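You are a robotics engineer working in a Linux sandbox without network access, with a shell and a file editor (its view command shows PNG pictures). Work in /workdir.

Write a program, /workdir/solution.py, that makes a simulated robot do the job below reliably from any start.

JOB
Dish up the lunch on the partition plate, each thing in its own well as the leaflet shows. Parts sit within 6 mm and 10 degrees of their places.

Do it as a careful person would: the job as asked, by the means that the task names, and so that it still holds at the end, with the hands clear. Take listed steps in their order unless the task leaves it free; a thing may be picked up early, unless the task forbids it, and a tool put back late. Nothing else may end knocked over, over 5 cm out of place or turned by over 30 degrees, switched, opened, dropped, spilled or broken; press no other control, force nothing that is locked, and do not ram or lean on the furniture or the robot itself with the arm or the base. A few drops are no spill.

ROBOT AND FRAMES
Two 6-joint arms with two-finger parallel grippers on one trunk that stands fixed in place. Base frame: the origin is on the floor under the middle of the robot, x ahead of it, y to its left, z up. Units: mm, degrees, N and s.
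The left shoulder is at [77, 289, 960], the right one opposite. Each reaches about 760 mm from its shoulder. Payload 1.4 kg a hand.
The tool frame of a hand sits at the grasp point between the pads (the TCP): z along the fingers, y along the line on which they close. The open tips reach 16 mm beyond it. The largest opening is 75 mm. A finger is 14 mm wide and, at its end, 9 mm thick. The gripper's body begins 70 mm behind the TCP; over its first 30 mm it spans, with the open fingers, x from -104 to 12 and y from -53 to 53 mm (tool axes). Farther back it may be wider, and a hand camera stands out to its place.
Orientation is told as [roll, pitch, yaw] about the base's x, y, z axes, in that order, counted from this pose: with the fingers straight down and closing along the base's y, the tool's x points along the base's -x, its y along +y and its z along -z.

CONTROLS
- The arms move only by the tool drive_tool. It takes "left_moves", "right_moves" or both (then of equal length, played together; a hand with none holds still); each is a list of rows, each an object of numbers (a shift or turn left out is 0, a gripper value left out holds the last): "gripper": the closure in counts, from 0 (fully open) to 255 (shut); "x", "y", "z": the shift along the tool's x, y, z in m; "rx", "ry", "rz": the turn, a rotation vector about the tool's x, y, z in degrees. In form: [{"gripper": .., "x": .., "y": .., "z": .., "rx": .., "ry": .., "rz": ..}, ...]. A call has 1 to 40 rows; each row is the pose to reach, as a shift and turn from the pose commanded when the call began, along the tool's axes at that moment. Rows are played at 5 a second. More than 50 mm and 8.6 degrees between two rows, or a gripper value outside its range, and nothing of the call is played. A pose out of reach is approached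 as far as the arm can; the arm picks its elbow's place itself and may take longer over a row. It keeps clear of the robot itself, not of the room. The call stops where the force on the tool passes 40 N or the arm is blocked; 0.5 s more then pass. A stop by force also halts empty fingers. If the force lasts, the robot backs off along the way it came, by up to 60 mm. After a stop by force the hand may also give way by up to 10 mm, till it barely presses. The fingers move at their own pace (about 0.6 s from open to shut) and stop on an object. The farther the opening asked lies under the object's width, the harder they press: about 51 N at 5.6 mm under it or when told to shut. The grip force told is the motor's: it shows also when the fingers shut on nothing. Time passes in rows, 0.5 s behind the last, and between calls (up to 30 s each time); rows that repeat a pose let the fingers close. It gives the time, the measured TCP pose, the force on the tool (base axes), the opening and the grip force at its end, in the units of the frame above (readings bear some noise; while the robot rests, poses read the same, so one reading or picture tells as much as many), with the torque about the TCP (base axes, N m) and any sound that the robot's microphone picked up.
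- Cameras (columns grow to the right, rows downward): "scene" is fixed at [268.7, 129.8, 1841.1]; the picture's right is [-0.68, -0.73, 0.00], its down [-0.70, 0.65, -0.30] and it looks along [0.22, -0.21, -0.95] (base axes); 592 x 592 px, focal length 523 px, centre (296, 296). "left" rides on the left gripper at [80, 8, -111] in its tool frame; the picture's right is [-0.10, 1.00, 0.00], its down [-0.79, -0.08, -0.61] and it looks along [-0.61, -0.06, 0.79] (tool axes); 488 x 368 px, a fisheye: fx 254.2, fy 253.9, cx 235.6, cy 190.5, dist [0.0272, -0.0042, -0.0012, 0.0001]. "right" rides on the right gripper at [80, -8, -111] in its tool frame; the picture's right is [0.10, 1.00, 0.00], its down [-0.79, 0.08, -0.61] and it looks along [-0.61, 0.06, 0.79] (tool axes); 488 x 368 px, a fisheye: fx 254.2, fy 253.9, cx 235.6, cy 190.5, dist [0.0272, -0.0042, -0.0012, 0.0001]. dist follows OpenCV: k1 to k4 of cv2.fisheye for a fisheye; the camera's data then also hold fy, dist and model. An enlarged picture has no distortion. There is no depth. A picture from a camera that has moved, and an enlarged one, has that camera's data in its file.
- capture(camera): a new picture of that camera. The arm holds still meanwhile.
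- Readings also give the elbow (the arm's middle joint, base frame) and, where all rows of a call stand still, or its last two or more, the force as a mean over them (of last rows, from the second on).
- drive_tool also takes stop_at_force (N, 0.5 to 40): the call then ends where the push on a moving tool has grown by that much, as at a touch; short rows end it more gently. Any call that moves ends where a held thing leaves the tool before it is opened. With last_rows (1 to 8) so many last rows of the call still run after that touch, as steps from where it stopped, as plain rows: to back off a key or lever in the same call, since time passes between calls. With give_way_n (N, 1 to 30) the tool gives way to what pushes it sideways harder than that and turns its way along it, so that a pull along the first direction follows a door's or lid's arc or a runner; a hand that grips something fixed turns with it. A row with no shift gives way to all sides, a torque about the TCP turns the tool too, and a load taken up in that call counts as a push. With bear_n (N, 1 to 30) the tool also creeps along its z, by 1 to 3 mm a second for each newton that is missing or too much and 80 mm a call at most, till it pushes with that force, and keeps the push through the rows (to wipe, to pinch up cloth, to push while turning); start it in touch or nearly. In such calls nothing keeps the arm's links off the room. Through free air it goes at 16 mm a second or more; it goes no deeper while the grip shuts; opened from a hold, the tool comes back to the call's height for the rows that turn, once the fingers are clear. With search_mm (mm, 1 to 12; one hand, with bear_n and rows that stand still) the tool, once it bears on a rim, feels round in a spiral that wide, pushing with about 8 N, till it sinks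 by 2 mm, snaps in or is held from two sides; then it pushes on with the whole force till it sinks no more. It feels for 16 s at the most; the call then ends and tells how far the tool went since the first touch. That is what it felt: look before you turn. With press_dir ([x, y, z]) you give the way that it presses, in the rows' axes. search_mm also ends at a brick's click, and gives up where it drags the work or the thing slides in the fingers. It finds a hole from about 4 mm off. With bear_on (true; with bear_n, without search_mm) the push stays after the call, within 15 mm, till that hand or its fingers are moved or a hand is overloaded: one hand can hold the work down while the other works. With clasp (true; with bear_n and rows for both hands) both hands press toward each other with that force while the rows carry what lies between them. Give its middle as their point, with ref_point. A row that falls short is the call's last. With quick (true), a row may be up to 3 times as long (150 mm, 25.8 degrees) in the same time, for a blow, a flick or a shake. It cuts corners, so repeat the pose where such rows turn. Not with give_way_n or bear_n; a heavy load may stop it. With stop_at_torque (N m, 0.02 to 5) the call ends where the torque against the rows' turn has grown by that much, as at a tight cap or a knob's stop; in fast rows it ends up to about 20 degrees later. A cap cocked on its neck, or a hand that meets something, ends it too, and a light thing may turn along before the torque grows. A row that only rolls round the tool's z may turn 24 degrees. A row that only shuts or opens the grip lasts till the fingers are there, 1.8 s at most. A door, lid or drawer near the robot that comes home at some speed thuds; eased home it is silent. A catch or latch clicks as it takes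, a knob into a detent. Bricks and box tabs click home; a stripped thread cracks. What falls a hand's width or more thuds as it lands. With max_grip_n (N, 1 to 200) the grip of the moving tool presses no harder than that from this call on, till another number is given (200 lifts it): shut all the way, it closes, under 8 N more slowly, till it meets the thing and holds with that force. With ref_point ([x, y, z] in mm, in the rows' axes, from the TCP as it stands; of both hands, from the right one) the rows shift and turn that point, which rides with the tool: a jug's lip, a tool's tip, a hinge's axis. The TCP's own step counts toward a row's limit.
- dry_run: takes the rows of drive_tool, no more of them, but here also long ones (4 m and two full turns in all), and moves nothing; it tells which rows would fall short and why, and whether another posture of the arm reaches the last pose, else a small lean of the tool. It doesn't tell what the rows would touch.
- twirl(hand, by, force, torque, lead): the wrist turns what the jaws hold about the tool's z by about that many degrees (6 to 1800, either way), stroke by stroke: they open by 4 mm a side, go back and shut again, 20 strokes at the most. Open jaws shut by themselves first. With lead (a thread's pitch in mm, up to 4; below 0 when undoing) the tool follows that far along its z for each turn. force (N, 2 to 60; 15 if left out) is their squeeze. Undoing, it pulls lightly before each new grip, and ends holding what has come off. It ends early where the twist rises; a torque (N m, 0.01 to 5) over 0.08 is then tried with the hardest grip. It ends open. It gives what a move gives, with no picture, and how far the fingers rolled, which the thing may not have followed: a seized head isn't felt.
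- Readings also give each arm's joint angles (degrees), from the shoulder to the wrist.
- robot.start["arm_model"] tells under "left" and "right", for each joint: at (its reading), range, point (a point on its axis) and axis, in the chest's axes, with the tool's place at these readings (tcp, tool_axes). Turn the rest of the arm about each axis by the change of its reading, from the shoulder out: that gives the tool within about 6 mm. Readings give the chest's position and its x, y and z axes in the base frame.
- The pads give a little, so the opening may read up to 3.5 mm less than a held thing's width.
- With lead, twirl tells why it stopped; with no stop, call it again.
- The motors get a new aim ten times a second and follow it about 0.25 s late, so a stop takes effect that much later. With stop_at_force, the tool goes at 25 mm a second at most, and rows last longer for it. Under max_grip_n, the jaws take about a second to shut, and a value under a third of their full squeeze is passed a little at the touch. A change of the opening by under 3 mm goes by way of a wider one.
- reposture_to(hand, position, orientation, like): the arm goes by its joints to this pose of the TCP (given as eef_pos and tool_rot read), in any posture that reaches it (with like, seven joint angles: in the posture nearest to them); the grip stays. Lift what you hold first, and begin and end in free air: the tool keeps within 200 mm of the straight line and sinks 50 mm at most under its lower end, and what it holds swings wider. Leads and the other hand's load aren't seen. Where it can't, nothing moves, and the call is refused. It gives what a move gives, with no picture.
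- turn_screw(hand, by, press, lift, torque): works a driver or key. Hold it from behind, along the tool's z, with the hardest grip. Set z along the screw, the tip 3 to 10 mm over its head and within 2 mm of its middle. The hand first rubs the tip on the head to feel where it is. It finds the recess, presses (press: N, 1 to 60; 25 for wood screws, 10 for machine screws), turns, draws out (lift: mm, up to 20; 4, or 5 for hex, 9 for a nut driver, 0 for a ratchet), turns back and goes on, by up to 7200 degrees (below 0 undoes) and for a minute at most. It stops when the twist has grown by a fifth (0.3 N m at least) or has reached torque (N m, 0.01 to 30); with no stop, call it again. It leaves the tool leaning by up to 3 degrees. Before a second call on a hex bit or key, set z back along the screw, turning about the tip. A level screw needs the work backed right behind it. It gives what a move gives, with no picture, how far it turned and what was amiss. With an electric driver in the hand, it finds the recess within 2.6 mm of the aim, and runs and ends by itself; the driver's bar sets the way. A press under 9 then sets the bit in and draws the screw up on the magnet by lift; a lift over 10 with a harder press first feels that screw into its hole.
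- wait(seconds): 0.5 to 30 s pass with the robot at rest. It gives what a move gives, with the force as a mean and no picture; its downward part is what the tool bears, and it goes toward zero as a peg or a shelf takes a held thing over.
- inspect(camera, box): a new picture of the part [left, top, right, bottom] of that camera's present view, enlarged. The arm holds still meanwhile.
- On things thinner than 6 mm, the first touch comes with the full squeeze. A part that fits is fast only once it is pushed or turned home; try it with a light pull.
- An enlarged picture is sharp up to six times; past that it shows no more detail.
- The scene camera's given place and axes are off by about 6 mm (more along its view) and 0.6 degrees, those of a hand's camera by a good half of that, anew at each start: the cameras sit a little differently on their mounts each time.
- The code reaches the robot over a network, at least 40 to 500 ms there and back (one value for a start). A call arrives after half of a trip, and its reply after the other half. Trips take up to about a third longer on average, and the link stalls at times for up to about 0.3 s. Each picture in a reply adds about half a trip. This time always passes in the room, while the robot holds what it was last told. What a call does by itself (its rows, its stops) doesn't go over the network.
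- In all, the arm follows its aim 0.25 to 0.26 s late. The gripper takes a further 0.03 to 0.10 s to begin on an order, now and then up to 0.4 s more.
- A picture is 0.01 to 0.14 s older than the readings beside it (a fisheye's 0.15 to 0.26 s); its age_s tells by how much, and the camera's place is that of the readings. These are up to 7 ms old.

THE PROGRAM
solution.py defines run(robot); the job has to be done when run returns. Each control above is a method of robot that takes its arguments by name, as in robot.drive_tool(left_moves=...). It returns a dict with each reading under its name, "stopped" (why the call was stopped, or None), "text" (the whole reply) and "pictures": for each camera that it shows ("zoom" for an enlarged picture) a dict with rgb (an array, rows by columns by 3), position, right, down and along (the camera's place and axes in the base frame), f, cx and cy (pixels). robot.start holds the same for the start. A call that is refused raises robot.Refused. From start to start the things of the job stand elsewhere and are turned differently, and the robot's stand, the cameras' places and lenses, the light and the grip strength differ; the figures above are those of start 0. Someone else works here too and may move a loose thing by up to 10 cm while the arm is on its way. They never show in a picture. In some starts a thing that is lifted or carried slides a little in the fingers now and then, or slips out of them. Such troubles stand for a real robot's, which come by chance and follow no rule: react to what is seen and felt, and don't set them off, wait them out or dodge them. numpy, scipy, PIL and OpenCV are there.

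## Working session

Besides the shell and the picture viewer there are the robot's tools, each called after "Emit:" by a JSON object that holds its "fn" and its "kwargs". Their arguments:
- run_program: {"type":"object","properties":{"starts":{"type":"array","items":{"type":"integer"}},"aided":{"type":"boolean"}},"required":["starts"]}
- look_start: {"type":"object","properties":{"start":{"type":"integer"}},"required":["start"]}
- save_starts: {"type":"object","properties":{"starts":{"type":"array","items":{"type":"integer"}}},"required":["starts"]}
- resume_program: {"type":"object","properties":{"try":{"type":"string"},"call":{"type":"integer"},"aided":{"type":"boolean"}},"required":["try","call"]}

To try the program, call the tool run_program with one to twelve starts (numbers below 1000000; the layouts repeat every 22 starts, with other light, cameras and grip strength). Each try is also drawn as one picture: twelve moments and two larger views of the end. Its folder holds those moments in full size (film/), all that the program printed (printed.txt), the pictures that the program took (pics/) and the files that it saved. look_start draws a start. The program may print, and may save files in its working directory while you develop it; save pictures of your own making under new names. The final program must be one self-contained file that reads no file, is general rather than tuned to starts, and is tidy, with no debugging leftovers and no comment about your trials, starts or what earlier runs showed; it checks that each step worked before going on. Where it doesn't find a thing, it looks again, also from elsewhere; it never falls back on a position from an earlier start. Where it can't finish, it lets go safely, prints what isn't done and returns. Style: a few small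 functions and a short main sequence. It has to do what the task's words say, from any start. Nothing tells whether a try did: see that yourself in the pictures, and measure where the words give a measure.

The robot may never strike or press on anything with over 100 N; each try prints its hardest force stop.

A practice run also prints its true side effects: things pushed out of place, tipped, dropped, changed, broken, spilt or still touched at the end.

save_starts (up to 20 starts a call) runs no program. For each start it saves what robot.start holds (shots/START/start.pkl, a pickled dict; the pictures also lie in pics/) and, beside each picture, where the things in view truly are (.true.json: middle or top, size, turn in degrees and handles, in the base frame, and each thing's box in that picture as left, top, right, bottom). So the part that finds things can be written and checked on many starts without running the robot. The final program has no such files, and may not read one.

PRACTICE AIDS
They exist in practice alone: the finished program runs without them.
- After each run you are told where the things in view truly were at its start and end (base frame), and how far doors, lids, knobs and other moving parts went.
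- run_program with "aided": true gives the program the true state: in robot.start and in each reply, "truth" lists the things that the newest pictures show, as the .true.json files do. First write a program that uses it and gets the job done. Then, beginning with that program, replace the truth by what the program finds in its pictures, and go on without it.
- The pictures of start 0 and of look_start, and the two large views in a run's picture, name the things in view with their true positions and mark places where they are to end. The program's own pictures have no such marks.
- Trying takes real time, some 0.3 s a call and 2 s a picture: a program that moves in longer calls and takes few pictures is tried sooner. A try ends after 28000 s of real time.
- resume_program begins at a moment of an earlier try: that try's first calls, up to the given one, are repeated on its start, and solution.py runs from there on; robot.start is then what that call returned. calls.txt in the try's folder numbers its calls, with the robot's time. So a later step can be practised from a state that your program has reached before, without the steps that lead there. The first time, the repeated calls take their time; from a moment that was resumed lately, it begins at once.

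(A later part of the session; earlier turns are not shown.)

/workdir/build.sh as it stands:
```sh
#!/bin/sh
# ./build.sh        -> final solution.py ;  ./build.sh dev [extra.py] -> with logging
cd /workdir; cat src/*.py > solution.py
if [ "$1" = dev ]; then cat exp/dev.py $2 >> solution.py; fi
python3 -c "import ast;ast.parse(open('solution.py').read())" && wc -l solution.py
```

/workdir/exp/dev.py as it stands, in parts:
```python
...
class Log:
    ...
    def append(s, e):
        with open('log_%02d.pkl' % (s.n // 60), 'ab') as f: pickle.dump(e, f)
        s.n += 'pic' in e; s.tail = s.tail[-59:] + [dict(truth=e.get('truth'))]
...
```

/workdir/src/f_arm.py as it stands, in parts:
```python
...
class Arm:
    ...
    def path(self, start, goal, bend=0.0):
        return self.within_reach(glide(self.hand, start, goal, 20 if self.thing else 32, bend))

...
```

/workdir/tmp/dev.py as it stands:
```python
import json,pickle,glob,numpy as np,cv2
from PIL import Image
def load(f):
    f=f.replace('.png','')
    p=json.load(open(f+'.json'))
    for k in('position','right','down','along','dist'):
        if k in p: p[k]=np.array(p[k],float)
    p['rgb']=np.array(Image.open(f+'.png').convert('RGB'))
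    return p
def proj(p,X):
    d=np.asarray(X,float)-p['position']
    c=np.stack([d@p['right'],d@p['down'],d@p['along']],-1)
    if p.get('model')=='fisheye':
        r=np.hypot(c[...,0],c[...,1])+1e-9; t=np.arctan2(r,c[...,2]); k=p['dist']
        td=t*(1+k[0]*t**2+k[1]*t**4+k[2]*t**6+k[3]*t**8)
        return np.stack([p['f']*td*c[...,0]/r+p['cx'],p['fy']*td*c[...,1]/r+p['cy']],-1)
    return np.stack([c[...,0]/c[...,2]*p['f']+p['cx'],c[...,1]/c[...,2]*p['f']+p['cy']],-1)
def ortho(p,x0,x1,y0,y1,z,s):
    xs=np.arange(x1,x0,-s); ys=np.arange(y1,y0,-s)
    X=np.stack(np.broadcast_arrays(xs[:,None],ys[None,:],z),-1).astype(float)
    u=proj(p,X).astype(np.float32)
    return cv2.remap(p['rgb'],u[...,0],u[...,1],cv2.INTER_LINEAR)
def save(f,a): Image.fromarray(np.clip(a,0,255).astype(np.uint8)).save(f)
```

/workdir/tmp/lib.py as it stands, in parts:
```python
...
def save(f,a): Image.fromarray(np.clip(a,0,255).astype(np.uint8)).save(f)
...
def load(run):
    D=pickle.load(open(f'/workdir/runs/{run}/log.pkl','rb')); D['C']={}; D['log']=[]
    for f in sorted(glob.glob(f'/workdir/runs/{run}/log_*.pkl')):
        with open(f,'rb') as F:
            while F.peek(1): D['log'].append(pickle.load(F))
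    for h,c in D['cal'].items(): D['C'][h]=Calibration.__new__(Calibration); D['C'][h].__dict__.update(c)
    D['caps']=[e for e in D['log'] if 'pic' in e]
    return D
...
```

View /workdir/runs/022_start20/film.png

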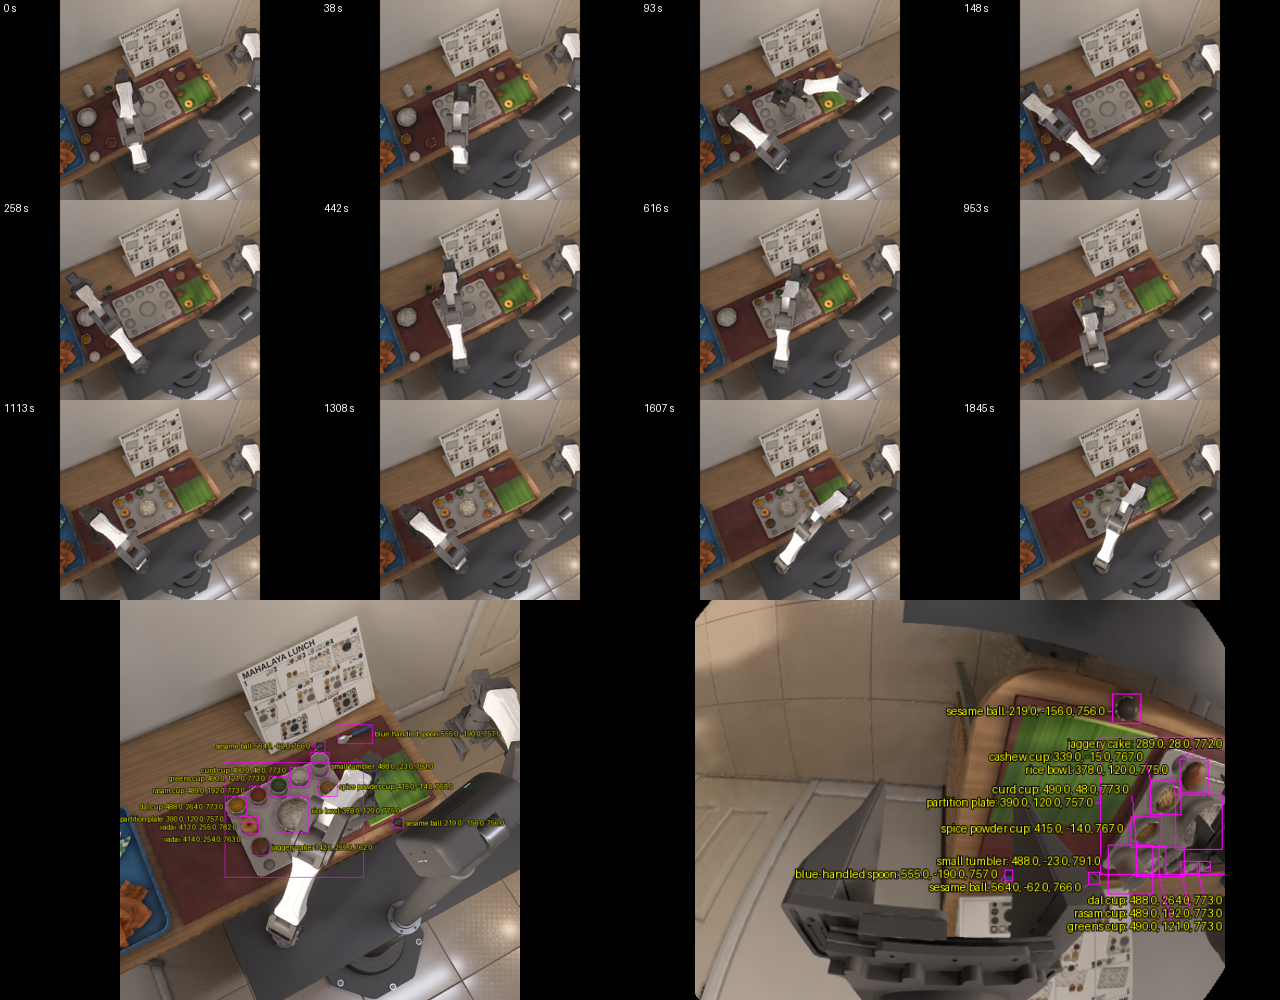

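```bash
cd /workdir; ls runs/022_start20/pics | grep png | tail -n 125 | tr '\n' ' '; echo; sed -n 505,570p runs/022_start20/calls.txt | tr '\n' ';'; cat runs/022_start20/pics/$(ls runs/022_start20/pics | grep json | tail -1); cat tmp/lib.py
```

```text
581_right.png 583_right.png 585_right.png 587_right.png 589_right.png 593_left.png 595_left.png 597_left.png 599_left.png 601_left.png 603_left.png 605_left.png 607_left.png 609_left.png 611_left.png 612_left.png 614_left.png 615_left.png 617_left.png 619_left.png 620_left.png 623_left.png 625_left.png 626_left.png 629_right.png 631_right.png 633_right.png 635_right.png 637_right.png 639_right.png 641_right.png 643_right.png 646_right.png 648_right.png 650_right.png 652_right.png 654_right.png 656_right.png 658_right.png 660_right.png 662_right.png 664_right.png 666_right.png 668_right.png 671_left.png 673_left.png 675_left.png 677_left.png 679_left.png 681_left.png 683_left.png 686_left.png 688_left.png 690_left.png 691_left.png 693_left.png 694_left.png 696_left.png 698_left.png 699_left.png 701_left.png 703_left.png 704_left.png 706_left.png 708_left.png 709_left.png 711_left.png 712_left.png 714_left.png 716_left.png 718_left.png 720_left.png 722_left.png 723_left.png 725_left.png 726_left.png 728_left.png 729_left.png 731_left.png 734_right.png 736_right.png 738_right.png 740_right.png 742_right.png 744_right.png 746_right.png 748_right.png 752_left.png 754_left.png 756_left.png 758_left.png 760_left.png 761_left.png 763_left.png 765_left.png 767_left.png 769_left.png 771_left.png 772_left.png 774_left.png 775_left.png 777_left.png 779_left.png 780_left.png 782_left.png 784_left.png 785_left.png 787_left.png 789_left.png 790_left.png 793_left.png 794_left.png 796_left.png 797_left.png 799_left.png 801_left.png 803_left.png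 804_left.png 806_left.png 807_left.png 809_left.png 811_left.png 813_left.png 815_left.png 816_left.png 
505 1226.5 s drive_tool;506 1226.7 s capture;507 1237.4 s drive_tool;508 1242.9 s drive_tool;509 1243.0 s capture;510 1243.2 s capture;511 1248.3 s drive_tool;512 1248.4 s capture;513 1253.5 s drive_tool;514 1253.7 s capture;515 1261.7 s drive_tool;516 1261.9 s capture;517 1267.3 s drive_tool;518 1267.4 s capture;519 1267.7 s capture;520 1277.4 s drive_tool;521 1280.3 s drive_tool;522 1280.5 s capture;523 1283.3 s drive_tool;524 1283.5 s capture;525 1286.2 s drive_tool;526 1286.3 s capture;527 1289.1 s drive_tool;528 1289.3 s capture;529 1293.0 s drive_tool;530 1293.2 s capture;531 1296.0 s drive_tool;532 1296.2 s capture;533 1298.8 s drive_tool;534 1299.0 s capture;535 1301.8 s drive_tool;536 1302.0 s capture;537 1308.2 s drive_tool;538 1310.9 s drive_tool;539 1311.1 s capture;540 1313.9 s drive_tool;541 1314.0 s capture;542 1316.9 s drive_tool;543 1317.0 s capture;544 1319.8 s drive_tool;545 1320.0 s capture;546 1323.8 s drive_tool;547 1323.9 s capture;548 1326.8 s drive_tool;549 1326.9 s capture;550 1329.7 s drive_tool;551 1329.9 s capture;552 1332.7 s drive_tool;553 1332.8 s capture;554 1344.1 s drive_tool;555 1344.2 s capture;556 1349.6 s drive_tool;557 1349.7 s capture;558 1349.9 s capture;559 1358.0 s drive_tool;560 1358.2 s capture;561 1358.4 s capture;562 1363.4 s drive_tool;563 1363.6 s capture;564 1368.6 s drive_tool;565 1368.7 s capture;566 1368.9 s capture;567 1377.4 s drive_tool;568 1377.5 s capture;569 1383.0 s drive_tool;570 1383.1 s capture;{"position": [287.4, 82.7, 963.1], "right": [0.9968, -0.0619, 0.0504], "down": [-0.0798, -0.7941, 0.6025], "along": [0.0028, -0.6046, -0.7966], "f": 254.2, "cx": 235.6, "cy": 190.5, "fy": 253.9, "dist": [0.0272, -0.0042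, -0.0012, 0.0001], "model": "fisheye", "age_s": 0.22}import glob,sys,pickle,time,json
for f in sorted(glob.glob('/workdir/src/*.py')): exec(compile(open(f).read(),f,'exec'))
from PIL import Image
np.set_printoptions(suppress=True,precision=2,linewidth=200)
def save(f,a): Image.fromarray(np.clip(a,0,255).astype(np.uint8)).save(f)
def rd(e): return tool_pose(e['r'][e['hand']+'_eef_pos'],*e['r'][e['hand']+'_tool_rot'])
def told(e):
    p=e['pic']; return inv(rd(e))@twist(np.r_[p['position'],Rotation.from_matrix(np.stack([p['right'],p['down'],p['along']],1)).as_rotvec(degrees=True)])
from types import SimpleNamespace as NS
def mkview(e,cal): return View(e['pic'],NS(read=rd(e),opening=e['r'][e['hand']+'_grip_width'],calibration=cal,white=np.zeros(3,np.float32)))
def true_plate(truth):
    t=[t for t in truth if t['name']=='partition plate'][0]; return shift(*t['centre'][:2],764)@turn('z',t['yaw']+90)
def draw(v,pose,curves,im=None,k=2,col=(0,255,255)):
    if im is None: im=cv2.resize(v.lens['rgb'],None,fx=k,fy=k,interpolation=cv2.INTER_CUBIC)
    for c in curves:
        for u in v.pixels(carry(pose,c.trace(v,pose)[0])):
            if abs(u).max()<3000: cv2.circle(im,tuple(((u+.5)*k*16-8).astype(int).tolist()),12,col,-1,cv2.LINE_AA,4)
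    return im
def sheet(f,ims,cols):
    ims=list(ims)
    while len(ims)%cols: ims.append(ims[0]*0)
    save(f,np.vstack([np.hstack(ims[i:i+cols]) for i in range(0,len(ims),cols)]))
def loadrun(s):
    D=pickle.load(open(f'runs/008_start{s}/log.pkl','rb')); D['cal'],plate=pickle.load(open(f'tmp/cal{s}.pkl','rb'))
    D['plate']=plate; D['W']=plate@inv(true_plate(D['truth']))
    for e in D['log']: e['v']=mkview(e,D['cal'][e['hand']])
    for h in SHOULDERS:
        V=[e['v'] for e in D['log'] if e['hand']==h]; w=steel_colour(V[:13],plate)
        for v in V: v.white=w
    return D
NAMES={'dal c':'dal','rasam':'rasam','green':'greens','curd ':'curd','small':'tumbler','rice ':'rice','spice':'spice','cashe':'cashew','vadai':'vadai','jagge':'cake','sesam':'ball','blue-':'spoon'}
def crop(v,centre,half,size=200):
    u=v.pixels(np.array([centre],float))[0]; w=half*v.lens['f']/norm(centre-v.camera[:3,3]); k=size/2/w
    A=np.array([[k,0,size/2-k*u[0]],[0,k,size/2-k*u[1]]])
    return cv2.warpAffine(v.lens['rgb'],A,(size,size),flags=cv2.INTER_CUBIC),A
def over(im,A,v,pose,curves,col=(0,255,255)):
    for c in curves:
        for p in v.pixels(carry(pose,c.trace(v,pose)[0])): cv2.circle(im,tuple((A@[*p,1]*16).astype(int).tolist()),10,col,-1,cv2.LINE_AA,4)
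    return im
def now(e):
    t=e['thing']; c=[x for x in e['truth'] if x['name']==t['name']]
    return min(c,key=lambda x:norm(np.array(x['centre'])-t['centre'])) if c else t
KN={'dal':DAL,'rasam':RASAM,'greens':GREENS,'curd':CURD,'tumbler':TUMBLER,'rice':RICE,'spice':SPICE,'cashew':CASHEW,'vadai':VADAI,'cake':CAKE,'ball':BALL,'spoon':SPOON}
BYNAME={k.name:k for k in KN.values()}
def load(run):
    D=pickle.load(open(f'/workdir/runs/{run}/log.pkl','rb')); D['C']={}; D['log']=[]
    for f in sorted(glob.glob(f'/workdir/runs/{run}/log_*.pkl')):
        with open(f,'rb') as F:
            while F.peek(1): D['log'].append(pickle.load(F))
    for h,c in D['cal'].items(): D['C'][h]=Calibration.__new__(Calibration); D['C'][h].__dict__.update(c)
    D['caps']=[e for e in D['log'] if 'pic' in e]
    return D
def vw(D,e):
    c=D['C'][e['hand']]; return View(e['pic'],NS(read=told_camera(e['pic'])@inv(c.told_mount),opening=e['opening'],calibration=c,white=D['white'][e['hand']]))
def truths(e,key): return [t for t in e['truth'] if NAMES.get(t['name'][:5])==key]
def frameW(e): return e['plate']@inv(true_plate(e['truth'])) if any(t['name']=='partition plate' for t in e['truth']) else None
def lying_truth(t): return shift(*t['centre'])@turn('z',t['yaw']-90)@turn('y',t['tilt'])@shift(z=-37.5)
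def setviews(o):
    D=dict(white=o['white'],C={})
    for h,c in o['C'].items(): D['C'][h]=Calibration.__new__(Calibration); D['C'][h].__dict__.update(c)
    return [vw(D,e) for e in o['views']]
def table_at(D,call):
    e=[e for e in D['log'] if e['call']>=call][0]; T=Table(NS(start=D['start'])); T.plate=e['plate']
    for a in T.arms: a.calibration=D['C'][a.hand]; a.white=D['white'][a.hand]
    for x,(n,p,placed) in zip(T.things,e['things']): x.pose,x.placed=p,placed
    T.furniture=[Box(**b) for b in D['furniture']]; T.mat=Box(**D['mat']); return T
def angles(T): return Rotation.from_matrix((T @ DOWN)[:3, :3]).as_euler('xyz', degrees=True).round().astype(int)
def bare_table(o):
    T=Table.__new__(Table); T.plate=o['plate']; T.things=[Thing(BYNAME[n],None,pose=p) for n,p,_ in o['things']]; T.furniture=[slab(740)]; T.duds=[]; T.arms=[]; return T
```

```bash
cd /workdir; cat > tmp/u1.py <<'EOF'
import sys,glob,json,os
run=sys.argv[1]; a,b=int(sys.argv[2]),int(sys.argv[3])
for f in sorted(glob.glob(f'runs/{run}/pics/*.json'),key=lambda f:int(os.path.basename(f).split('_')[0])):
    n=os.path.basename(f)[:-5]
    if a<=int(n.split('_')[0])<=b and 'true' not in n:
        j=json.load(open(f)); p=j['position']; al=j['along']; k=(765-p[2])/al[2]
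        print(n,[round(x) for x in p],'->',[round(p[i]+k*al[i]) for i in (0,1)],end=' | ')
EOF
python3 tmp/u1.py 022_start20 490 590; echo;  sed -n 440,505p runs/022_start20/calls.txt | tr '\n' ';'
```

```text
490_left [367, 298, 974] -> [476, 183] | 494_right [179, -288, 962] -> [269, -127] | 496_right [162, -217, 962] -> [338, -258] | 500_left [295, -132, 835] -> [148, -387] | 501_left [295, -132, 835] -> [148, -387] | 504_left [281, 75, 1021] -> [582, 17] | 506_left [322, 176, 1022] -> [616, 125] | 508_left [234, 136, 1021] -> [529, 81] | 512_right [179, -289, 962] -> [271, -129] | 514_right [163, -217, 963] -> [339, -259] | 518_left [297, -133, 837] -> [146, -394] | 519_left [297, -133, 837] -> [146, -394] | 527_left [284, 75, 1019] -> [581, 15] | 529_left [326, 174, 1019] -> [617, 122] | 531_left [236, 136, 1019] -> [528, 78] | 535_right [178, -288, 963] -> [271, -127] | 537_right [162, -218, 964] -> [339, -262] | 539_right [139, -222, 904] -> [264, -248] | 545_right [140, -223, 898] -> [259, -248] | 548_right [301, -38, 938] -> [254, 110] | 550_right [303, -34, 910] -> [261, 85] | 556_right [263, -37, 972] -> [250, 183] | 558_right [213, 13, 953] -> [392, 102] | 562_left [327, 299, 969] -> [346, 151] | 563_left [327, 299, 969] -> [346, 151] | 565_left [276, 250, 963] -> [431, 214] | 567_left [303, 184, 958] -> [399, 319] | 569_left [226, 36, 958] -> [386, 4] | 571_left [285, 88, 964] -> [287, -63] | 572_left [285, 88, 964] -> [287, -63] | 575_right [181, -257, 1037] -> [395, -230] | 577_right [290, -258, 1031] -> [543, -231] | 579_right [375, -257, 1011] -> [782, -225] | 581_right [442, -258, 942] -> [1693, -174] | 583_right [441, -31, 943] -> [1596, 57] | 585_right [352, -45, 1014] -> [746, -1] | 587_right [271, -43, 1034] -> [515, -5] | 589_right [178, -31, 1042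] -> [381, 10] | 
440 1052.7 s drive_tool;441 1052.8 s capture;442 1057.6 s drive_tool;443 1062.1 s drive_tool;444 1062.3 s capture;445 1067.7 s drive_tool;446 1067.8 s capture;447 1071.9 s drive_tool;448 1081.2 s drive_tool;449 1085.1 s drive_tool;450 1085.3 s capture;451 1085.5 s capture;452 1087.3 s drive_tool;453 1095.9 s drive_tool;454 1096.1 s capture;455 1101.1 s drive_tool;456 1101.2 s capture;457 1106.0 s drive_tool;458 1106.1 s capture;459 1113.3 s drive_tool;460 1117.6 s drive_tool;461 1117.8 s capture;462 1123.2 s drive_tool;463 1123.4 s capture;464 1127.5 s drive_tool;465 1136.5 s drive_tool;466 1140.4 s drive_tool;467 1140.6 s capture;468 1140.8 s capture;469 1142.0 s drive_tool;470 1142.9 s drive_tool;471 1143.8 s drive_tool;472 1144.6 s drive_tool;473 1145.5 s drive_tool;474 1147.2 s drive_tool;475 1155.8 s drive_tool;476 1156.0 s capture;477 1162.7 s drive_tool;478 1162.8 s capture;479 1167.8 s drive_tool;480 1168.0 s capture;481 1175.3 s drive_tool;482 1179.6 s drive_tool;483 1179.8 s capture;484 1185.2 s drive_tool;485 1185.3 s capture;486 1188.9 s drive_tool;487 1189.0 s capture;488 1190.2 s drive_tool;489 1191.7 s drive_tool;490 1192.6 s drive_tool;491 1194.7 s drive_tool;492 1196.1 s drive_tool;493 1196.3 s capture;494 1206.6 s drive_tool;495 1209.9 s drive_tool;496 1210.0 s capture;497 1212.3 s drive_tool;498 1212.5 s capture;499 1214.0 s drive_tool;500 1214.9 s drive_tool;501 1216.3 s drive_tool;502 1218.0 s drive_tool;503 1220.6 s drive_tool;504 1220.7 s capture;505 1226.5 s drive_tool;
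```

```bash
cd /workdir; cat > tmp/u2.py <<'EOF'
import sys,glob,numpy as np,cv2
from PIL import Image
run=sys.argv[1]; ims=[]
for n in sys.argv[2:]:
    f=glob.glob(f'runs/{run}/pics/{int(n):03d}_*.png')[0]; im=np.array(Image.open(f).convert('RGB')); cv2.putText(im,n,(5,20),0,0.7,(255,255,0),2); ims.append(im)
while len(ims)%3: ims.append(ims[0]*0)
Image.fromarray(np.vstack([np.hstack(ims[i:i+3]) for i in range(0,len(ims),3)])).save('tmp/o.png')
EOF
python3 tmp/u2.py 022_start20 500 548 550 556 558 562 565 569 571
```

```text
(no output)
```

View /workdir/tmp/o.png

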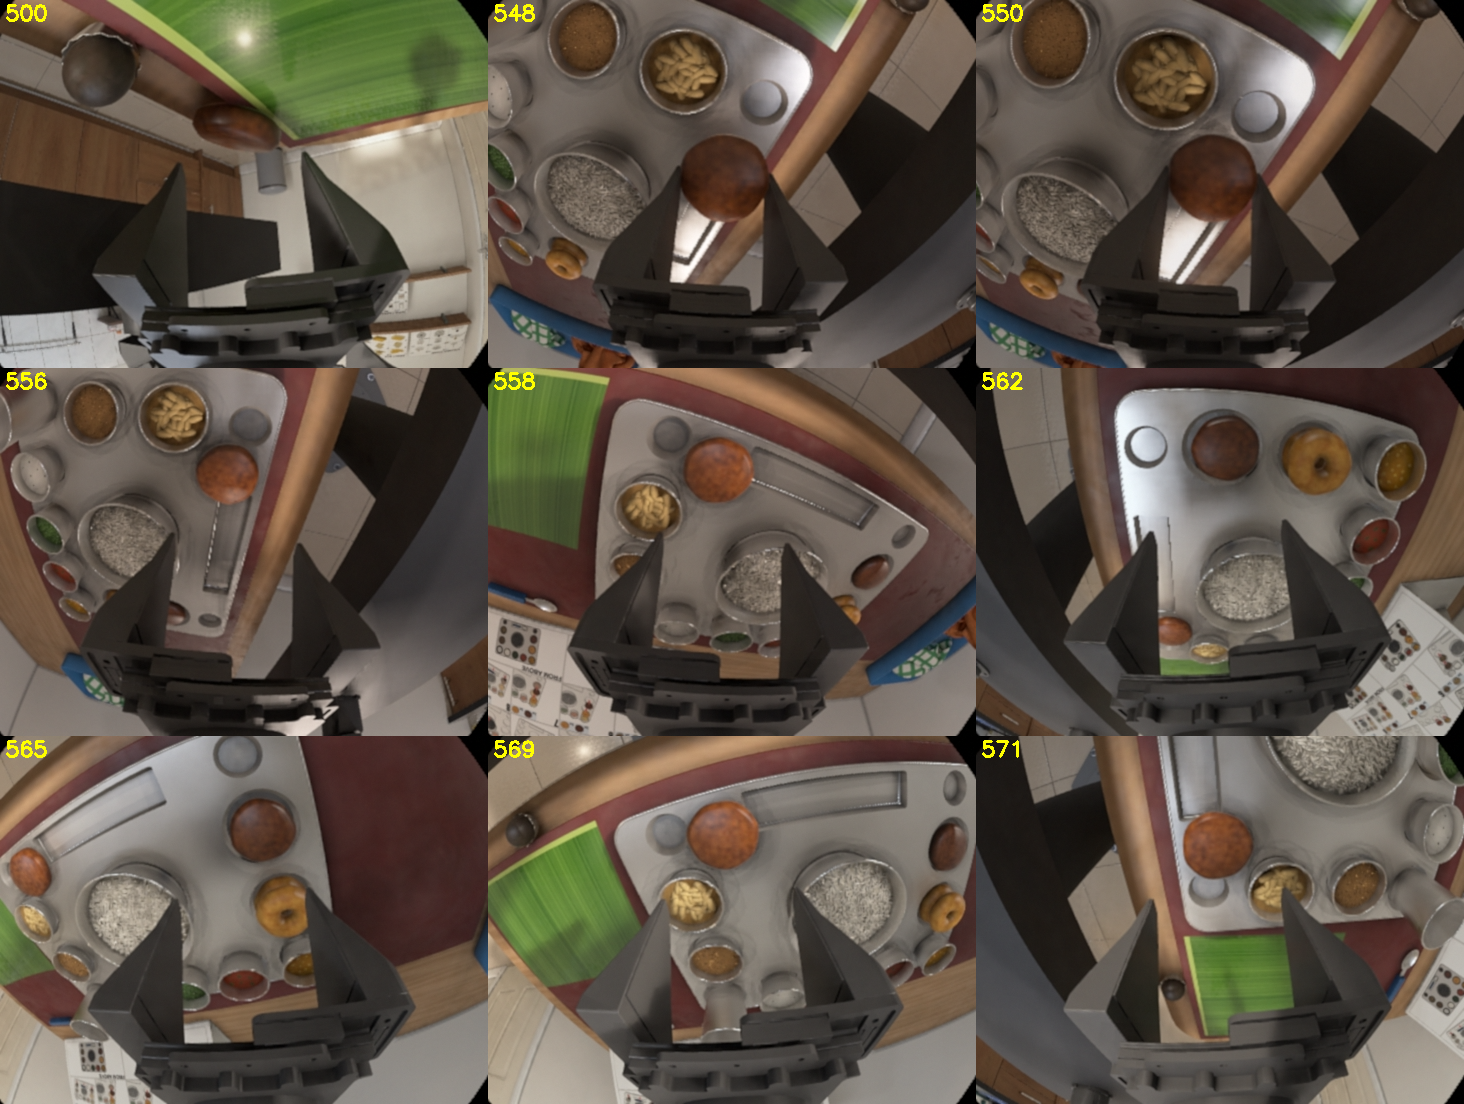

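```bash
cd /workdir; ./build.sh dev
```

```text
1683 solution.py
```

Emit:
{"fn": "run_program", "kwargs": {"starts": [20,42], "aided": true}}

```text
start 20: the program ran to its end; ended at 1878 s after 767 calls; force stops 0; side effects: none; picture: runs/023_start20/film.png
truly, at the start (base frame, mm): partition plate middle [390.0, 120.0, 757.0], turned -90.0 degrees; dal cup middle [366.0, 524.0, 769.0], turned -163.0 degrees; rasam cup middle [279.0, 402.0, 769.0], turned -54.0 degrees; greens cup middle [606.0, 284.0, 764.0], turned -59.0 degrees; curd cup middle [248.0, 516.0, 769.0], turned 53.0 degrees; small tumbler middle [650.0, 401.0, 766.0], turned -70.0 degrees; rice bowl middle [487.0, 471.0, 771.0], turned 5.0 degrees; spice powder cup middle [479.0, -171.0, 763.0], turned 53.0 degrees; cashew cup middle [494.0, -317.0, 761.0], turned -57.0 degrees; vadai middle [290.0, -125.0, 759.0], turned -90.0 degrees; jaggery cake middle [227.0, -244.0, 756.0], turned -51.0 degrees; sesame ball middle [564.0, -62.0, 766.0], turned 128.0 degrees; vadai middle [404.0, -326.0, 755.0], turned 75.0 degrees; jaggery cake middle [379.0, -112.0, 758.0], turned -135.0 degrees; sesame ball middle [219.0, -156.0, 756.0], turned -125.0 degrees; blue-handled spoon middle [555.0, -190.0, 757.0], turned -90.0 degrees
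truly, at the end (base frame, mm): partition plate middle [391.0, 122.0, 757.0], turned -91.0 degrees; dal cup middle [492.0, 264.0, 773.0], turned -124.0 degrees; rasam cup middle [491.0, 193.0, 773.0], turned -74.0 degrees; greens cup middle [492.0, 121.0, 773.0], turned 1.0 degrees; curd cup middle [490.0, 48.0, 773.0], turned -107.0 degrees; small tumbler middle [490.0, -22.0, 791.0], turned -63.0 degrees; rice bowl middle [379.0, 123.0, 775.0], turned 47.0 degrees; spice powder cup middle [415.0, -12.0, 767.0], turned -156.0 degrees; cashew cup middle [339.0, -13.0, 767.0], turned 26.0 degrees; vadai middle [416.0, 257.0, 763.0], turned -131.0 degrees; jaggery cake middle [343.0, 256.0, 778.0], turned 99.0 degrees; sesame ball middle [279.0, 256.0, 770.0], turned 125.0 degrees; vadai middle [417.0, 258.0, 782.0], turned -165.0 degrees; jaggery cake middle [344.0, 256.0, 762.0], turned -97.0 degrees; sesame ball middle [278.0, -13.0, 770.0], turned -104.0 degrees; blue-handled spoon middle [283.0, 121.0, 761.0], turned -89.0 degrees

start 42: the program ran to its end; ended at 1674 s after 680 calls; force stops 0; side effects: none; picture: runs/023_start42/film.png
truly, at the start (base frame, mm): partition plate middle [390.0, 120.0, 757.0], turned -90.0 degrees; dal cup middle [366.0, 524.0, 769.0], turned -163.0 degrees; rasam cup middle [279.0, 402.0, 769.0], turned -54.0 degrees; greens cup middle [606.0, 284.0, 764.0], turned -59.0 degrees; curd cup middle [248.0, 516.0, 769.0], turned 53.0 degrees; small tumbler middle [650.0, 401.0, 766.0], turned -70.0 degrees; rice bowl middle [487.0, 471.0, 771.0], turned 5.0 degrees; spice powder cup middle [479.0, -171.0, 763.0], turned 53.0 degrees; cashew cup middle [494.0, -317.0, 761.0], turned -57.0 degrees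; vadai middle [290.0, -125.0, 759.0], turned -90.0 degrees; jaggery cake middle [227.0, -244.0, 756.0], turned -51.0 degrees; sesame ball middle [564.0, -62.0, 766.0], turned 128.0 degrees; vadai middle [404.0, -326.0, 755.0], turned 75.0 degrees; jaggery cake middle [379.0, -112.0, 758.0], turned -135.0 degrees; sesame ball middle [219.0, -156.0, 756.0], turned -125.0 degrees; blue-handled spoon middle [555.0, -190.0, 757.0], turned -90.0 degrees
truly, at the end (base frame, mm): partition plate middle [390.0, 120.0, 757.0], turned -90.0 degrees; dal cup middle [488.0, 263.0, 773.0], turned -104.0 degrees; rasam cup middle [489.0, 193.0, 773.0], turned -84.0 degrees; greens cup middle [490.0, 120.0, 773.0], turned 2.0 degrees; curd cup middle [491.0, 49.0, 773.0], turned -107.0 degrees; small tumbler middle [488.0, -22.0, 791.0], turned -39.0 degrees; rice bowl middle [378.0, 121.0, 775.0], turned 47.0 degrees; spice powder cup middle [414.0, -15.0, 767.0], turned -166.0 degrees; cashew cup middle [339.0, -16.0, 767.0], turned -179.0 degrees; vadai middle [414.0, 256.0, 763.0], turned -130.0 degrees; jaggery cake middle [340.0, 255.0, 778.0], turned 117.0 degrees; sesame ball middle [278.0, 254.0, 770.0], turned 147.0 degrees; vadai middle [412.0, 255.0, 782.0], turned -174.0 degrees; jaggery cake middle [342.0, 254.0, 762.0], turned -95.0 degrees; sesame ball middle [277.0, -16.0, 770.0], turned -114.0 degrees; blue-handled spoon middle [278.0, 119.0, 761.0], turned -90.0 degrees
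```

```bash
cd /workdir; grep -v '^$' runs/023_start20/printed.txt | cut -c1-170 | (head -18; echo ...; tail -n 125); echo; grep -v '^$' runs/023_start42/printed.txt | grep -i "cake" | cut -c1-150
```

```text
[68 155s] sweep
[72 198s] located greens cup 0.83 [605.4 283.2 761.7] t16 err [-0.   0.3 -2.3] t16
[77 215s] located cashew cup 0.90 [ 494.2 -319.2  760. ] t24 err [ 1.3 -1.2 -1. ] t25
[81 229s] located jaggery cake 0.73 [ 228.  -246.2  757.4] t0 err [ 2.  -1.4  1.4] t21
[81 229s] plate [389.3 119.1 764.    0.    0.   -0.1] [('left', 13, array([ 0.5, -0.3,  0. ,  0.8, -2.6,  2.8])), ('right', 14, array([ 0.2, -0.8, -0.4,  6.1, -0.8, -0.8]
    dal cup 0.87 [366.3 525.  767.5] t0 err [ 0.6  1.8 -1.5] t0
    rasam cup 0.94 [277.5 402.7 767.2] t0 err [-1.1  1.5 -1.8] t0
    greens cup 0.83 [605.4 283.2 761.7] t16 err [-0.   0.3 -2.3] t16
    curd cup 0.95 [246.5 518.2 768.8] t0 err [-1.2  3.  -0.2] t0
    tumbler 0.89 [651.8 400.5 763.6] t83 err [ 2.2  0.6 -2.4] t85
    rice bowl 0.95 [486.7 470.7 768.5] t0 err [ 0.1  0.7 -2.5] t0
    spice powder cup 0.95 [ 479.4 -172.1  761.1] t0 err [ 1.3 -0.1 -1.9] t0
    cashew cup 0.90 [ 494.2 -319.2  760. ] t24 err [ 1.3 -1.2 -1. ] t25
    vadai 1.03 [ 289.9 -127.2  759.7] t0 err [ 0.8 -1.4  0.7] t0
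    jaggery cake 0.88 [ 377.9 -114.1  758.7] t0 err [-0.2 -1.2  0.7] t0
    vadai 0.83 [ 404.3 -327.6  754.1] t17 err [ 1.4 -0.7 -0.9] t17
    jaggery cake 0.73 [ 228.  -246.2  757.4] t0 err [ 2.  -1.4  1.4] t21
    spoon 1.16 [ 555.4 -191.7  755.5] t0 err [ 1.4 -0.6 -1.5] t0
...
 56.0 [ 5.3  0.7 16.6] 0.91 [489.5  49.6 821.7] t1 err [-1.6  0.6  1. ] t1
[227 543s]   hold 0.83 56.0 [ 5.4  0.1 16.3] 0.91 [487.4  46.  791.2] t1 err [0.  0.8 0.5] t1
[236 561s] located curd cup 1.07 [489.3  45.8 773.4] t0 err [0.8 0.2 0.1] t0 off [ 0.5 -0.8 -0. ] OK
[240 574s] located tumbler 1.10 [374.9 117.7 780.5] t86 err [ 0.4  0.3 -0.2] t85 off [-113.9  143.3  -11.9] NOT
[240 574s]   plan left [368.   93.5 787.3] [  -0.    30.7 -105.9] well
[243 581s]   aim [-1.1 -0.9  0.1]
[252 591s]   hold 0.71 55.7 [17.7  0.2 17.2] 1.10 [374.7 117.1 804. ] t86 err [ 0.1 -1.4  2.3] t85
[256 607s]   hold 1.11 55.7 [18.4  0.1 18.5] 1.10 [488.5 -24.8 838.9] t1 err [ 0.9 -0.4 -1.3] t1
[259 610s]   hold 1.04 55.7 [18.5  0.1 18.5] 1.10 [487.7 -24.7 809.7] t0 err [ 1.2 -0.2 -1.5] t0
[268 630s] located tumbler 1.17 [488.9 -24.3 793.4] t0 err [0.1 0.  0.7] t0 off [ 0.8  1.  -0. ] OK
[274 648s] located rice bowl 0.92 [486.5 471.4 769.6] t0 err [ 2.5  1.8 -0.6] t0
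[274 648s]   plan left [432.4 451.7 796.3] [ 12.   0. -70.] well
[277 654s]   aim [0.8 1.9 0.4]
[285 662s]   hold 1.00 0.9 [ 1.1 46.8 40.1] 0.92 [469.2 469.2 806.3] t7 err [3.2 3.5 2. ] t6
[288 673s]   hold 0.98 0.9 [ 1.  47.1 40.5] 0.92 [375.3 115.1 821.6] t2 err [-0.1  0.7  1.5] t1
[290 675s]   hold 0.96 0.9 [ 1.  46.9 40.4] 0.92 [375.1 116.  794.7] t1 err [ 0.  -0.2  0.8] t0
[299 691s] located rice bowl 1.00 [376.7 119.9 775.7] t0 err [0.2 0.5 0.1] t0 off [-0.3  1.5  0.1] OK
[304 709s] located spice powder cup 0.97 [ 479.4 -171.8  761.9] t0 err [ 1.1  1.  -3.1] t0
[304 709s]   plan right [ 479.4 -171.8  777.5] [ -0.   0. -20.] well
[306 712s]   aim [-0.3  1.4  0.1]
[312 720s]   hold 0.99 55.5 [-0.8  0.4 12.8] 0.97 [ 479.6 -170.8  788.4] t1 err [ 0.3  1.8 -1.6] t0
[315 739s]   hold 0.85 55.5 [-1.  -0.2 11.4] 0.97 [415.4 -15.4 820.8] t1 err [1.9 1.  0.5] t0
[317 742s]   hold 0.87 55.5 [-1.   0.2 12. ] 0.97 [414.3 -13.9 784.2] t1 err [0.9 0.6 0.5] t0
[325 758s] located spice powder cup 1.16 [414.5 -14.3 766.1] t0 err [ 0.5  0.5 -0.1] t0 off [0.1 1.5 0. ] OK
[329 770s] located cashew cup 0.92 [ 494.5 -320.4  760.2] t23 err [ 2.  -2.3 -0.5] t25
[329 770s]   plan right [ 494.6 -325.9  775.7] [ -0.5  13.  -90.1] well
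[331 776s]   aim [0.2 0.9 0.1]
[337 784s]   hold 0.80 56.1 [ 1.8 -0.3 15.1] 0.92 [ 493.2 -318.1  783. ] t23 err [1.7 0.9 0.3] t24
[340 797s]   hold 0.87 56.1 [ 1.7  0.2 14.4] 0.92 [338.3 -15.4 816.5] t0 err [0.3 1.3 1.2] t1
[342 800s]   hold 0.67 56.1 [ 2.   1.2 15.1] 0.92 [339.  -13.9 784.2] t2 err [-0.4  1.3  0.3] t1
[350 818s] located cashew cup 1.21 [338.4 -15.4 766.5] t0 err [ 0.1  0.3 -0.1] t0 off [-1.4  0.3  0. ] OK
[354 829s] located vadai 0.92 [ 290.5 -126.   760.9] t0 err [ 0.3 -0.4  2.4] t0
[354 829s]   plan left [ 290.5 -126.   769.9] [ 0.  0. 40.] well
[358 845s]   aim [-2.5 -3.3  2.3]
[366 854s]   hold 1.15 52.7 [-0.3  0.6  7.8] 0.92 [ 288.5 -130.3  788. ] t1 err [-2.7 -3.6  6.5] t0
[369 869s]   hold 1.03 52.7 [-0.5  0.9  7.7] 0.92 [416.9 253.5 823.4] t1 err [ 0.3  1.4 -1.6] t1
[371 871s]   hold 1.12 52.7 [-0.5  0.7  8.3] 0.92 [413.9 254.4 789.5] t1 err [ 0.6 -0.3 -1.5] t1
[379 886s] located vadai 1.14 [413.3 254.6 763. ] t0 err [ 1.1 -0.3  0.5] t0 off [-1.3 -0.3 -0. ] OK
[384 899s] located jaggery cake 0.81 [ 376.1 -113.7  763.5] t0 err [-1.6 -1.6  6.4] t0
[384 899s]   plan left [ 375.2 -111.4  775.1] [ -0. -20. -70.] well
[387 904s]   aim [ 1.2  1.9 -0.6]
[396 913s]   hold 1.00 52.5 [-0.3 -0.2  8.5] 0.81 [ 377.  -110.   787.7] t1 err [-1.6  1.1  7.6] t0
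[399 926s]   hold 0.60 52.5 [-0.2 -0.1  8.7] 0.81 [337.5 255.1 823.6] t2 err [-1.8  1.1  2. ] t2
[401 929s]   hold 0.77 52.5 [-0.3  0.4  8.4] 0.81 [339.2 256.8 790.8] t2 err [-1.2  1.4  2.4] t3
[409 946s] located jaggery cake 1.06 [344.  255.5 762. ] t0 err [0.2 0.1 0. ] t0 off [ 1.3 -1.7  0. ] OK
[414 960s] located vadai 0.89 [ 404.4 -327.8  754.4] t17 err [-3.2 -1.6 -0.9] t17
[414 960s]   plan right [ 404.5 -322.7  768.2] [ -0.8 -32.8 -89.6] well
[416 966s]   aim [ 1.2  0.7 -0. ]
[424 975s]   hold 1.21 52.8 [ 2.   0.2 13.5] 0.89 [ 405.1 -327.9  779.6] t17 err [-2.5 -1.6 -0.7] t17
[427 997s]   hold 1.21 52.8 [ 1.8  0.4 13.6] 0.89 [417.9 255.1 828.4] t1 err [-2.1  2.2  1.6] t0
[429 999s]   hold 1.21 52.8 [ 1.8  0.2 13.6] 0.89 [414.2 259.7 804.3] t0 err [ 1.1 -0.  -1.3] t1
[439 1027s] located vadai 1.21 [416.7 256.8 781.6] t0 err [ 1.5 -0.4  0.5] t0 off [ 0.3  1.1 -0. ] OK
[444 1042s] located jaggery cake 0.68 [ 228.3 -246.6  757.7] t0 err [ 0.8 -0.9  1.4] t21
[444 1042s]   plan left [ 231.4 -241.3  768.3] [   0.  -40. -120.] well
jaggery cake: it is not where it was
[461 1103s] located jaggery cake 0.72 [ 228.4 -246.6  758.1] t0 err [-1.5 -0.5  2.1] t21
[461 1103s]   plan left [ 231.5 -241.3  768.7] [   0.  -40. -120.] well
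[466 1120s]   aim [0. 0. 0.]
      !! 469 /pick ["left hand out of reach, approached as far as the arm can: row 1 (row 1: the arm would meet the robot's body; short by 5.0 mm and 0.0 degrees)"]
      !! 470 /pick ["left hand out of reach, approached as far as the arm can: row 1 (row 1: the arm would meet the robot's body; short by 4.0 mm and 0.0 degrees)"]
jaggery cake: something is in the way
[482 1165s] located jaggery cake 0.71 [ 228.4 -246.5  758.1] t0 err [-0.7 -0.1  2.1] t21
[482 1165s]   plan right [ 228.4 -246.5  768.6] [  0.  -0. -20.] rest [-100.  -95.    0.] 0
[484 1169s]   aim [ 1.7  0.6 -1.1]
[492 1178s]   hold 0.79 52.6 [ 0.3 -1.1  8.4] 0.71 [ 228.6 -247.6  784. ] t3 err [-0.5 -1.1  3. ] t20
[495 1192s]   hold 0.85 52.6 [ 1.3  0.3 10.7] 0.71 [289.7  26.1 822.7] t3 err [-1.   2.3  1.7] t18
[497 1194s]   hold 0.75 52.6 [ 1.4  0.5 10.9] 0.71 [289.8  26.6 792.6] t1 err [ 0.6 -0.   1.2] t19
[518 1252s]   not seen jaggery cake 0.00 [288.8  26.7 773.4] t0 err [-0.2 -1.7 -0.6] t0
[552 1317s] sweep
[575 1389s]   not seen jaggery cake 0.00 [ 530.9 -292.7  780.5] t38 err [ 242.  -320.8    6.3] t0
[581 1408s]   not seen jaggery cake 0.00 [ 530.9 -292.7  780.5] t38 err [ 242.  -320.8    6.3] t0
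[591 1445s]   not seen jaggery cake 0.00 [287.9  30.2 772.5] t5 err [-1.4 -0.9 -0.4] t0
[595 1460s]   not seen jaggery cake 0.52 [289.7  31.4 773.1] t0 err [-1.   0.9 -0. ] t0
[595 1460s] located jaggery cake 0.52 [289.7  31.4 773.1] t0 err [-1.   0.9 -0. ] t0 off [ -51.6 -225.    -6. ] NOT
[595 1460s]   plan left [289.6  31.4 783.6] [  0.1  -0.  -30.8] well
[598 1479s]   aim [-1.8 -2.6  0.4]
[606 1488s]   hold 1.01 52.3 [-1.4  0.3  9.6] 0.52 [288.5  28.5 796.3] t0 err [-3.1 -0.9  1.1] t0
[608 1496s]   hold 0.97 52.3 [-1.5  0.8  9.4] 0.52 [346.8 255.5 828. ] t0 err [-0.3  1.8 -1.6] t1
[610 1498s]   hold 0.77 52.3 [-1.4  0.7  9.3] 0.52 [341.4 256.4 795.5] t2 err [ 1.4  0.8 -1. ] t1
[618 1513s] located jaggery cake 1.19 [341.7 255.4 778.6] t0 err [-1.  0.  0.] t0 off [-1.5 -1.   0. ] OK
[623 1531s] located spoon 1.16 [ 555.1 -191.   756.1] t1 err [-2.2 -1.6 -0.7] t0
[623 1531s]   plan right [ 554.4 -212.1  769.5] [ -0.3 -25.5  75.8] well
[625 1540s]   aim [ 1.2 -0.4 -0.7]
[633 1549s]   hold 1.01 11.0 [-12.7   1.4  21.7] 1.16 [ 558.9 -191.6  777. ] t0 err [-2.4 -1.2 -0.8] t1
[636 1564s]   hold 0.75 11.0 [-13.8   0.8  21.1] 1.16 [281.  124.  820.4] t3 err [-2.4  2.1  1.1] t1
[638 1567s]   hold 0.69 11.0 [-13.9   0.9  21.2] 1.16 [279.5 122.3 786.3] t1 err [-3.   2.4  1. ] t3
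[646 1582s]   not seen spoon 0.34 [282.3 121.1 762.6] t0 err [-0.7  1.3  0.5] t0
[652 1598s]   not seen spoon 0.38 [282.  121.6 762.5] t0 err [-0.8  1.4  0.5] t0
[685 1661s] sweep
[690 1672s] located spoon 0.65 [282.2 118.4 763.2] t0 err [-0.6 -0.1  0.5] t0 off [ 3.4 -3.   0. ] OK
[695 1688s] located sesame ball 0.60 [564.8 -66.3 762.9] t0 err [-0.5 -4.  -4.3] t0
[695 1688s]   plan right [562.6 -72.3 771. ] [  0. -40.  70.] well
[698 1706s]   aim [ 0.   7.6 -0.8]
[706 1716s]   hold 1.18 32.0 [-2.1  0.1  8.9] 0.60 [565.7 -58.1 787.5] t1 err [ 0.4  4.2 -3.6] t1
[709 1729s]   hold 1.00 32.0 [-2.1  0.6  8.7] 0.60 [278.9 255.9 829.6] t0 err [-1.   5.6 -0.4] t1
[711 1732s]   hold 1.19 32.0 [-2.1  0.1  8.9] 0.60 [278.2 258.4 793.6] t0 err [ 2.   5.  -0.2] t1
[721 1759s] located sesame ball 1.04 [278.9 255.3 770.5] t0 err [ 0.7  0.9 -0. ] t0 off [-1.6 -2.  -0. ] OK
[726 1773s] located sesame ball 0.62 [ 217.5 -161.3  759. ] t0 err [-2.2 -3.5  3.3] t0
[726 1773s]   plan right [ 217.5 -161.3  767.5] [ -0.  -0. -10.] well
sesame ball: it is not where it was
[736 1806s] located sesame ball 0.73 [ 219.6 -158.   757.4] t0 err [-1.8  1.7  1.4] t0
[736 1806s]   plan right [ 219.6 -158.   767.5] [ -0.   0. -10.] well
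[738 1809s]   aim [0. 0. 0.]
[745 1818s]   hold 0.58 32.0 [ 0.   0.4 10.5] 0.73 [ 219.7 -158.8  780.8] t2 err [-1.7  3.9  0.8] t1
[747 1824s]   hold 1.05 32.0 [ 0.8  0.3 10.2] 0.73 [277.6 -14.8 821.5] t2 err [-3.8  3.4  1.5] t3
[749 1826s]   hold 1.06 32.0 [ 0.3  0.6 10.4] 0.73 [278.1 -10.6 788.9] t0 err [-2.   1.9 -0.1] t2
[757 1844s] located sesame ball 0.91 [278.  -12.4 770.8] t0 err [-1.  2. -0.] t0 off [ 0.3  0.  -0. ] OK
[766 1867s] inspected []
[767 1878s] end, real 1403s cpu 277s rss 226
FINAL dal cup [-0.8 -0.3 -0.2] tilt 0  
FINAL rasam cup [-0.6  0.7 -0.2] tilt 0  
FINAL greens cup [ 1.7  0.8 -0.2] tilt 0  
FINAL curd cup [ 1.  -0.3 -0.2] tilt 0  
FINAL tumbler [ 2.2  1.7 -0.8] tilt 0  
FINAL rice bowl [0.5 0.8 0. ] tilt 0  
FINAL spice powder cup [0.9 1.4 0.2] tilt 0  
FINAL cashew cup [ 0.9 -0.9  0.2] tilt 0  
FINAL vadai [-2.8  0.4 -0.5] tilt 0  
FINAL jaggery cake [ 1.2 -1.8  0. ] tilt 0  
FINAL vadai [-1.1  1.6 -0.5] tilt 0  
FINAL jaggery cake [-0.5 -1.   0. ] tilt 0  
FINAL spoon [ 4.  -2.9 -0.5] tilt 0 yaw 2 
FINAL sesame ball [-2.3 -3.   0. ] tilt 0  
FINAL sesame ball [ 1.4 -2.   0. ] tilt 0  

[115 295s] located jaggery cake 0.82 [ 227.4 -246.4  758.4] t16 err [ 0.9 -2.3  2.4] t21
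    jaggery cake 0.88 [ 378.6 -113.7  757.9] t0 err [ 0.1 -1.5 -0.1] t0
    jaggery cake 0.82 [ 227.4 -246.4  758.4] t16 err [ 0.9 -2.3  2.4] t21
[413 985s] located jaggery cake 0.94 [ 376.7 -113.1  764. ] t0 err [-0.6 -1.6  6.5] t0
[439 1034s] located jaggery cake 1.11 [341.4 254.7 761.1] t0 err [-0.6  0.3  0. ] t0 off [ 1.9 -0.7  0. ] OK
[473 1130s] located jaggery cake 0.85 [ 227.4 -246.3  759.8] t0 err [ 2.9 -3.1  3.2] t21
jaggery cake: it is not where it was
[500 1222s] located jaggery cake 0.86 [ 226.8 -246.2  761. ] t0 err [-0.5 -2.4  5. ] t21
jaggery cake: something is in the way
[522 1286s] located jaggery cake 0.87 [ 227.1 -246.4  760.9] t0 err [-0.6 -2.3  4.9] t21
[545 1331s] located jaggery cake 1.09 [286.6  29.7 772.9] t0 err [-0.5  0.6  0. ] t0 off [ -54.  -225.1   -6. ] NOT
[567 1379s] located jaggery cake 1.24 [339.6 255.1 778.3] t0 err [-0.8 -0.6  0. ] t0 off [-1.3 -0.3  0. ] OK
FINAL jaggery cake [ 2.5 -1.   0. ] tilt 0  
FINAL jaggery cake [-0.5  0.4  0. ] tilt 0  
```

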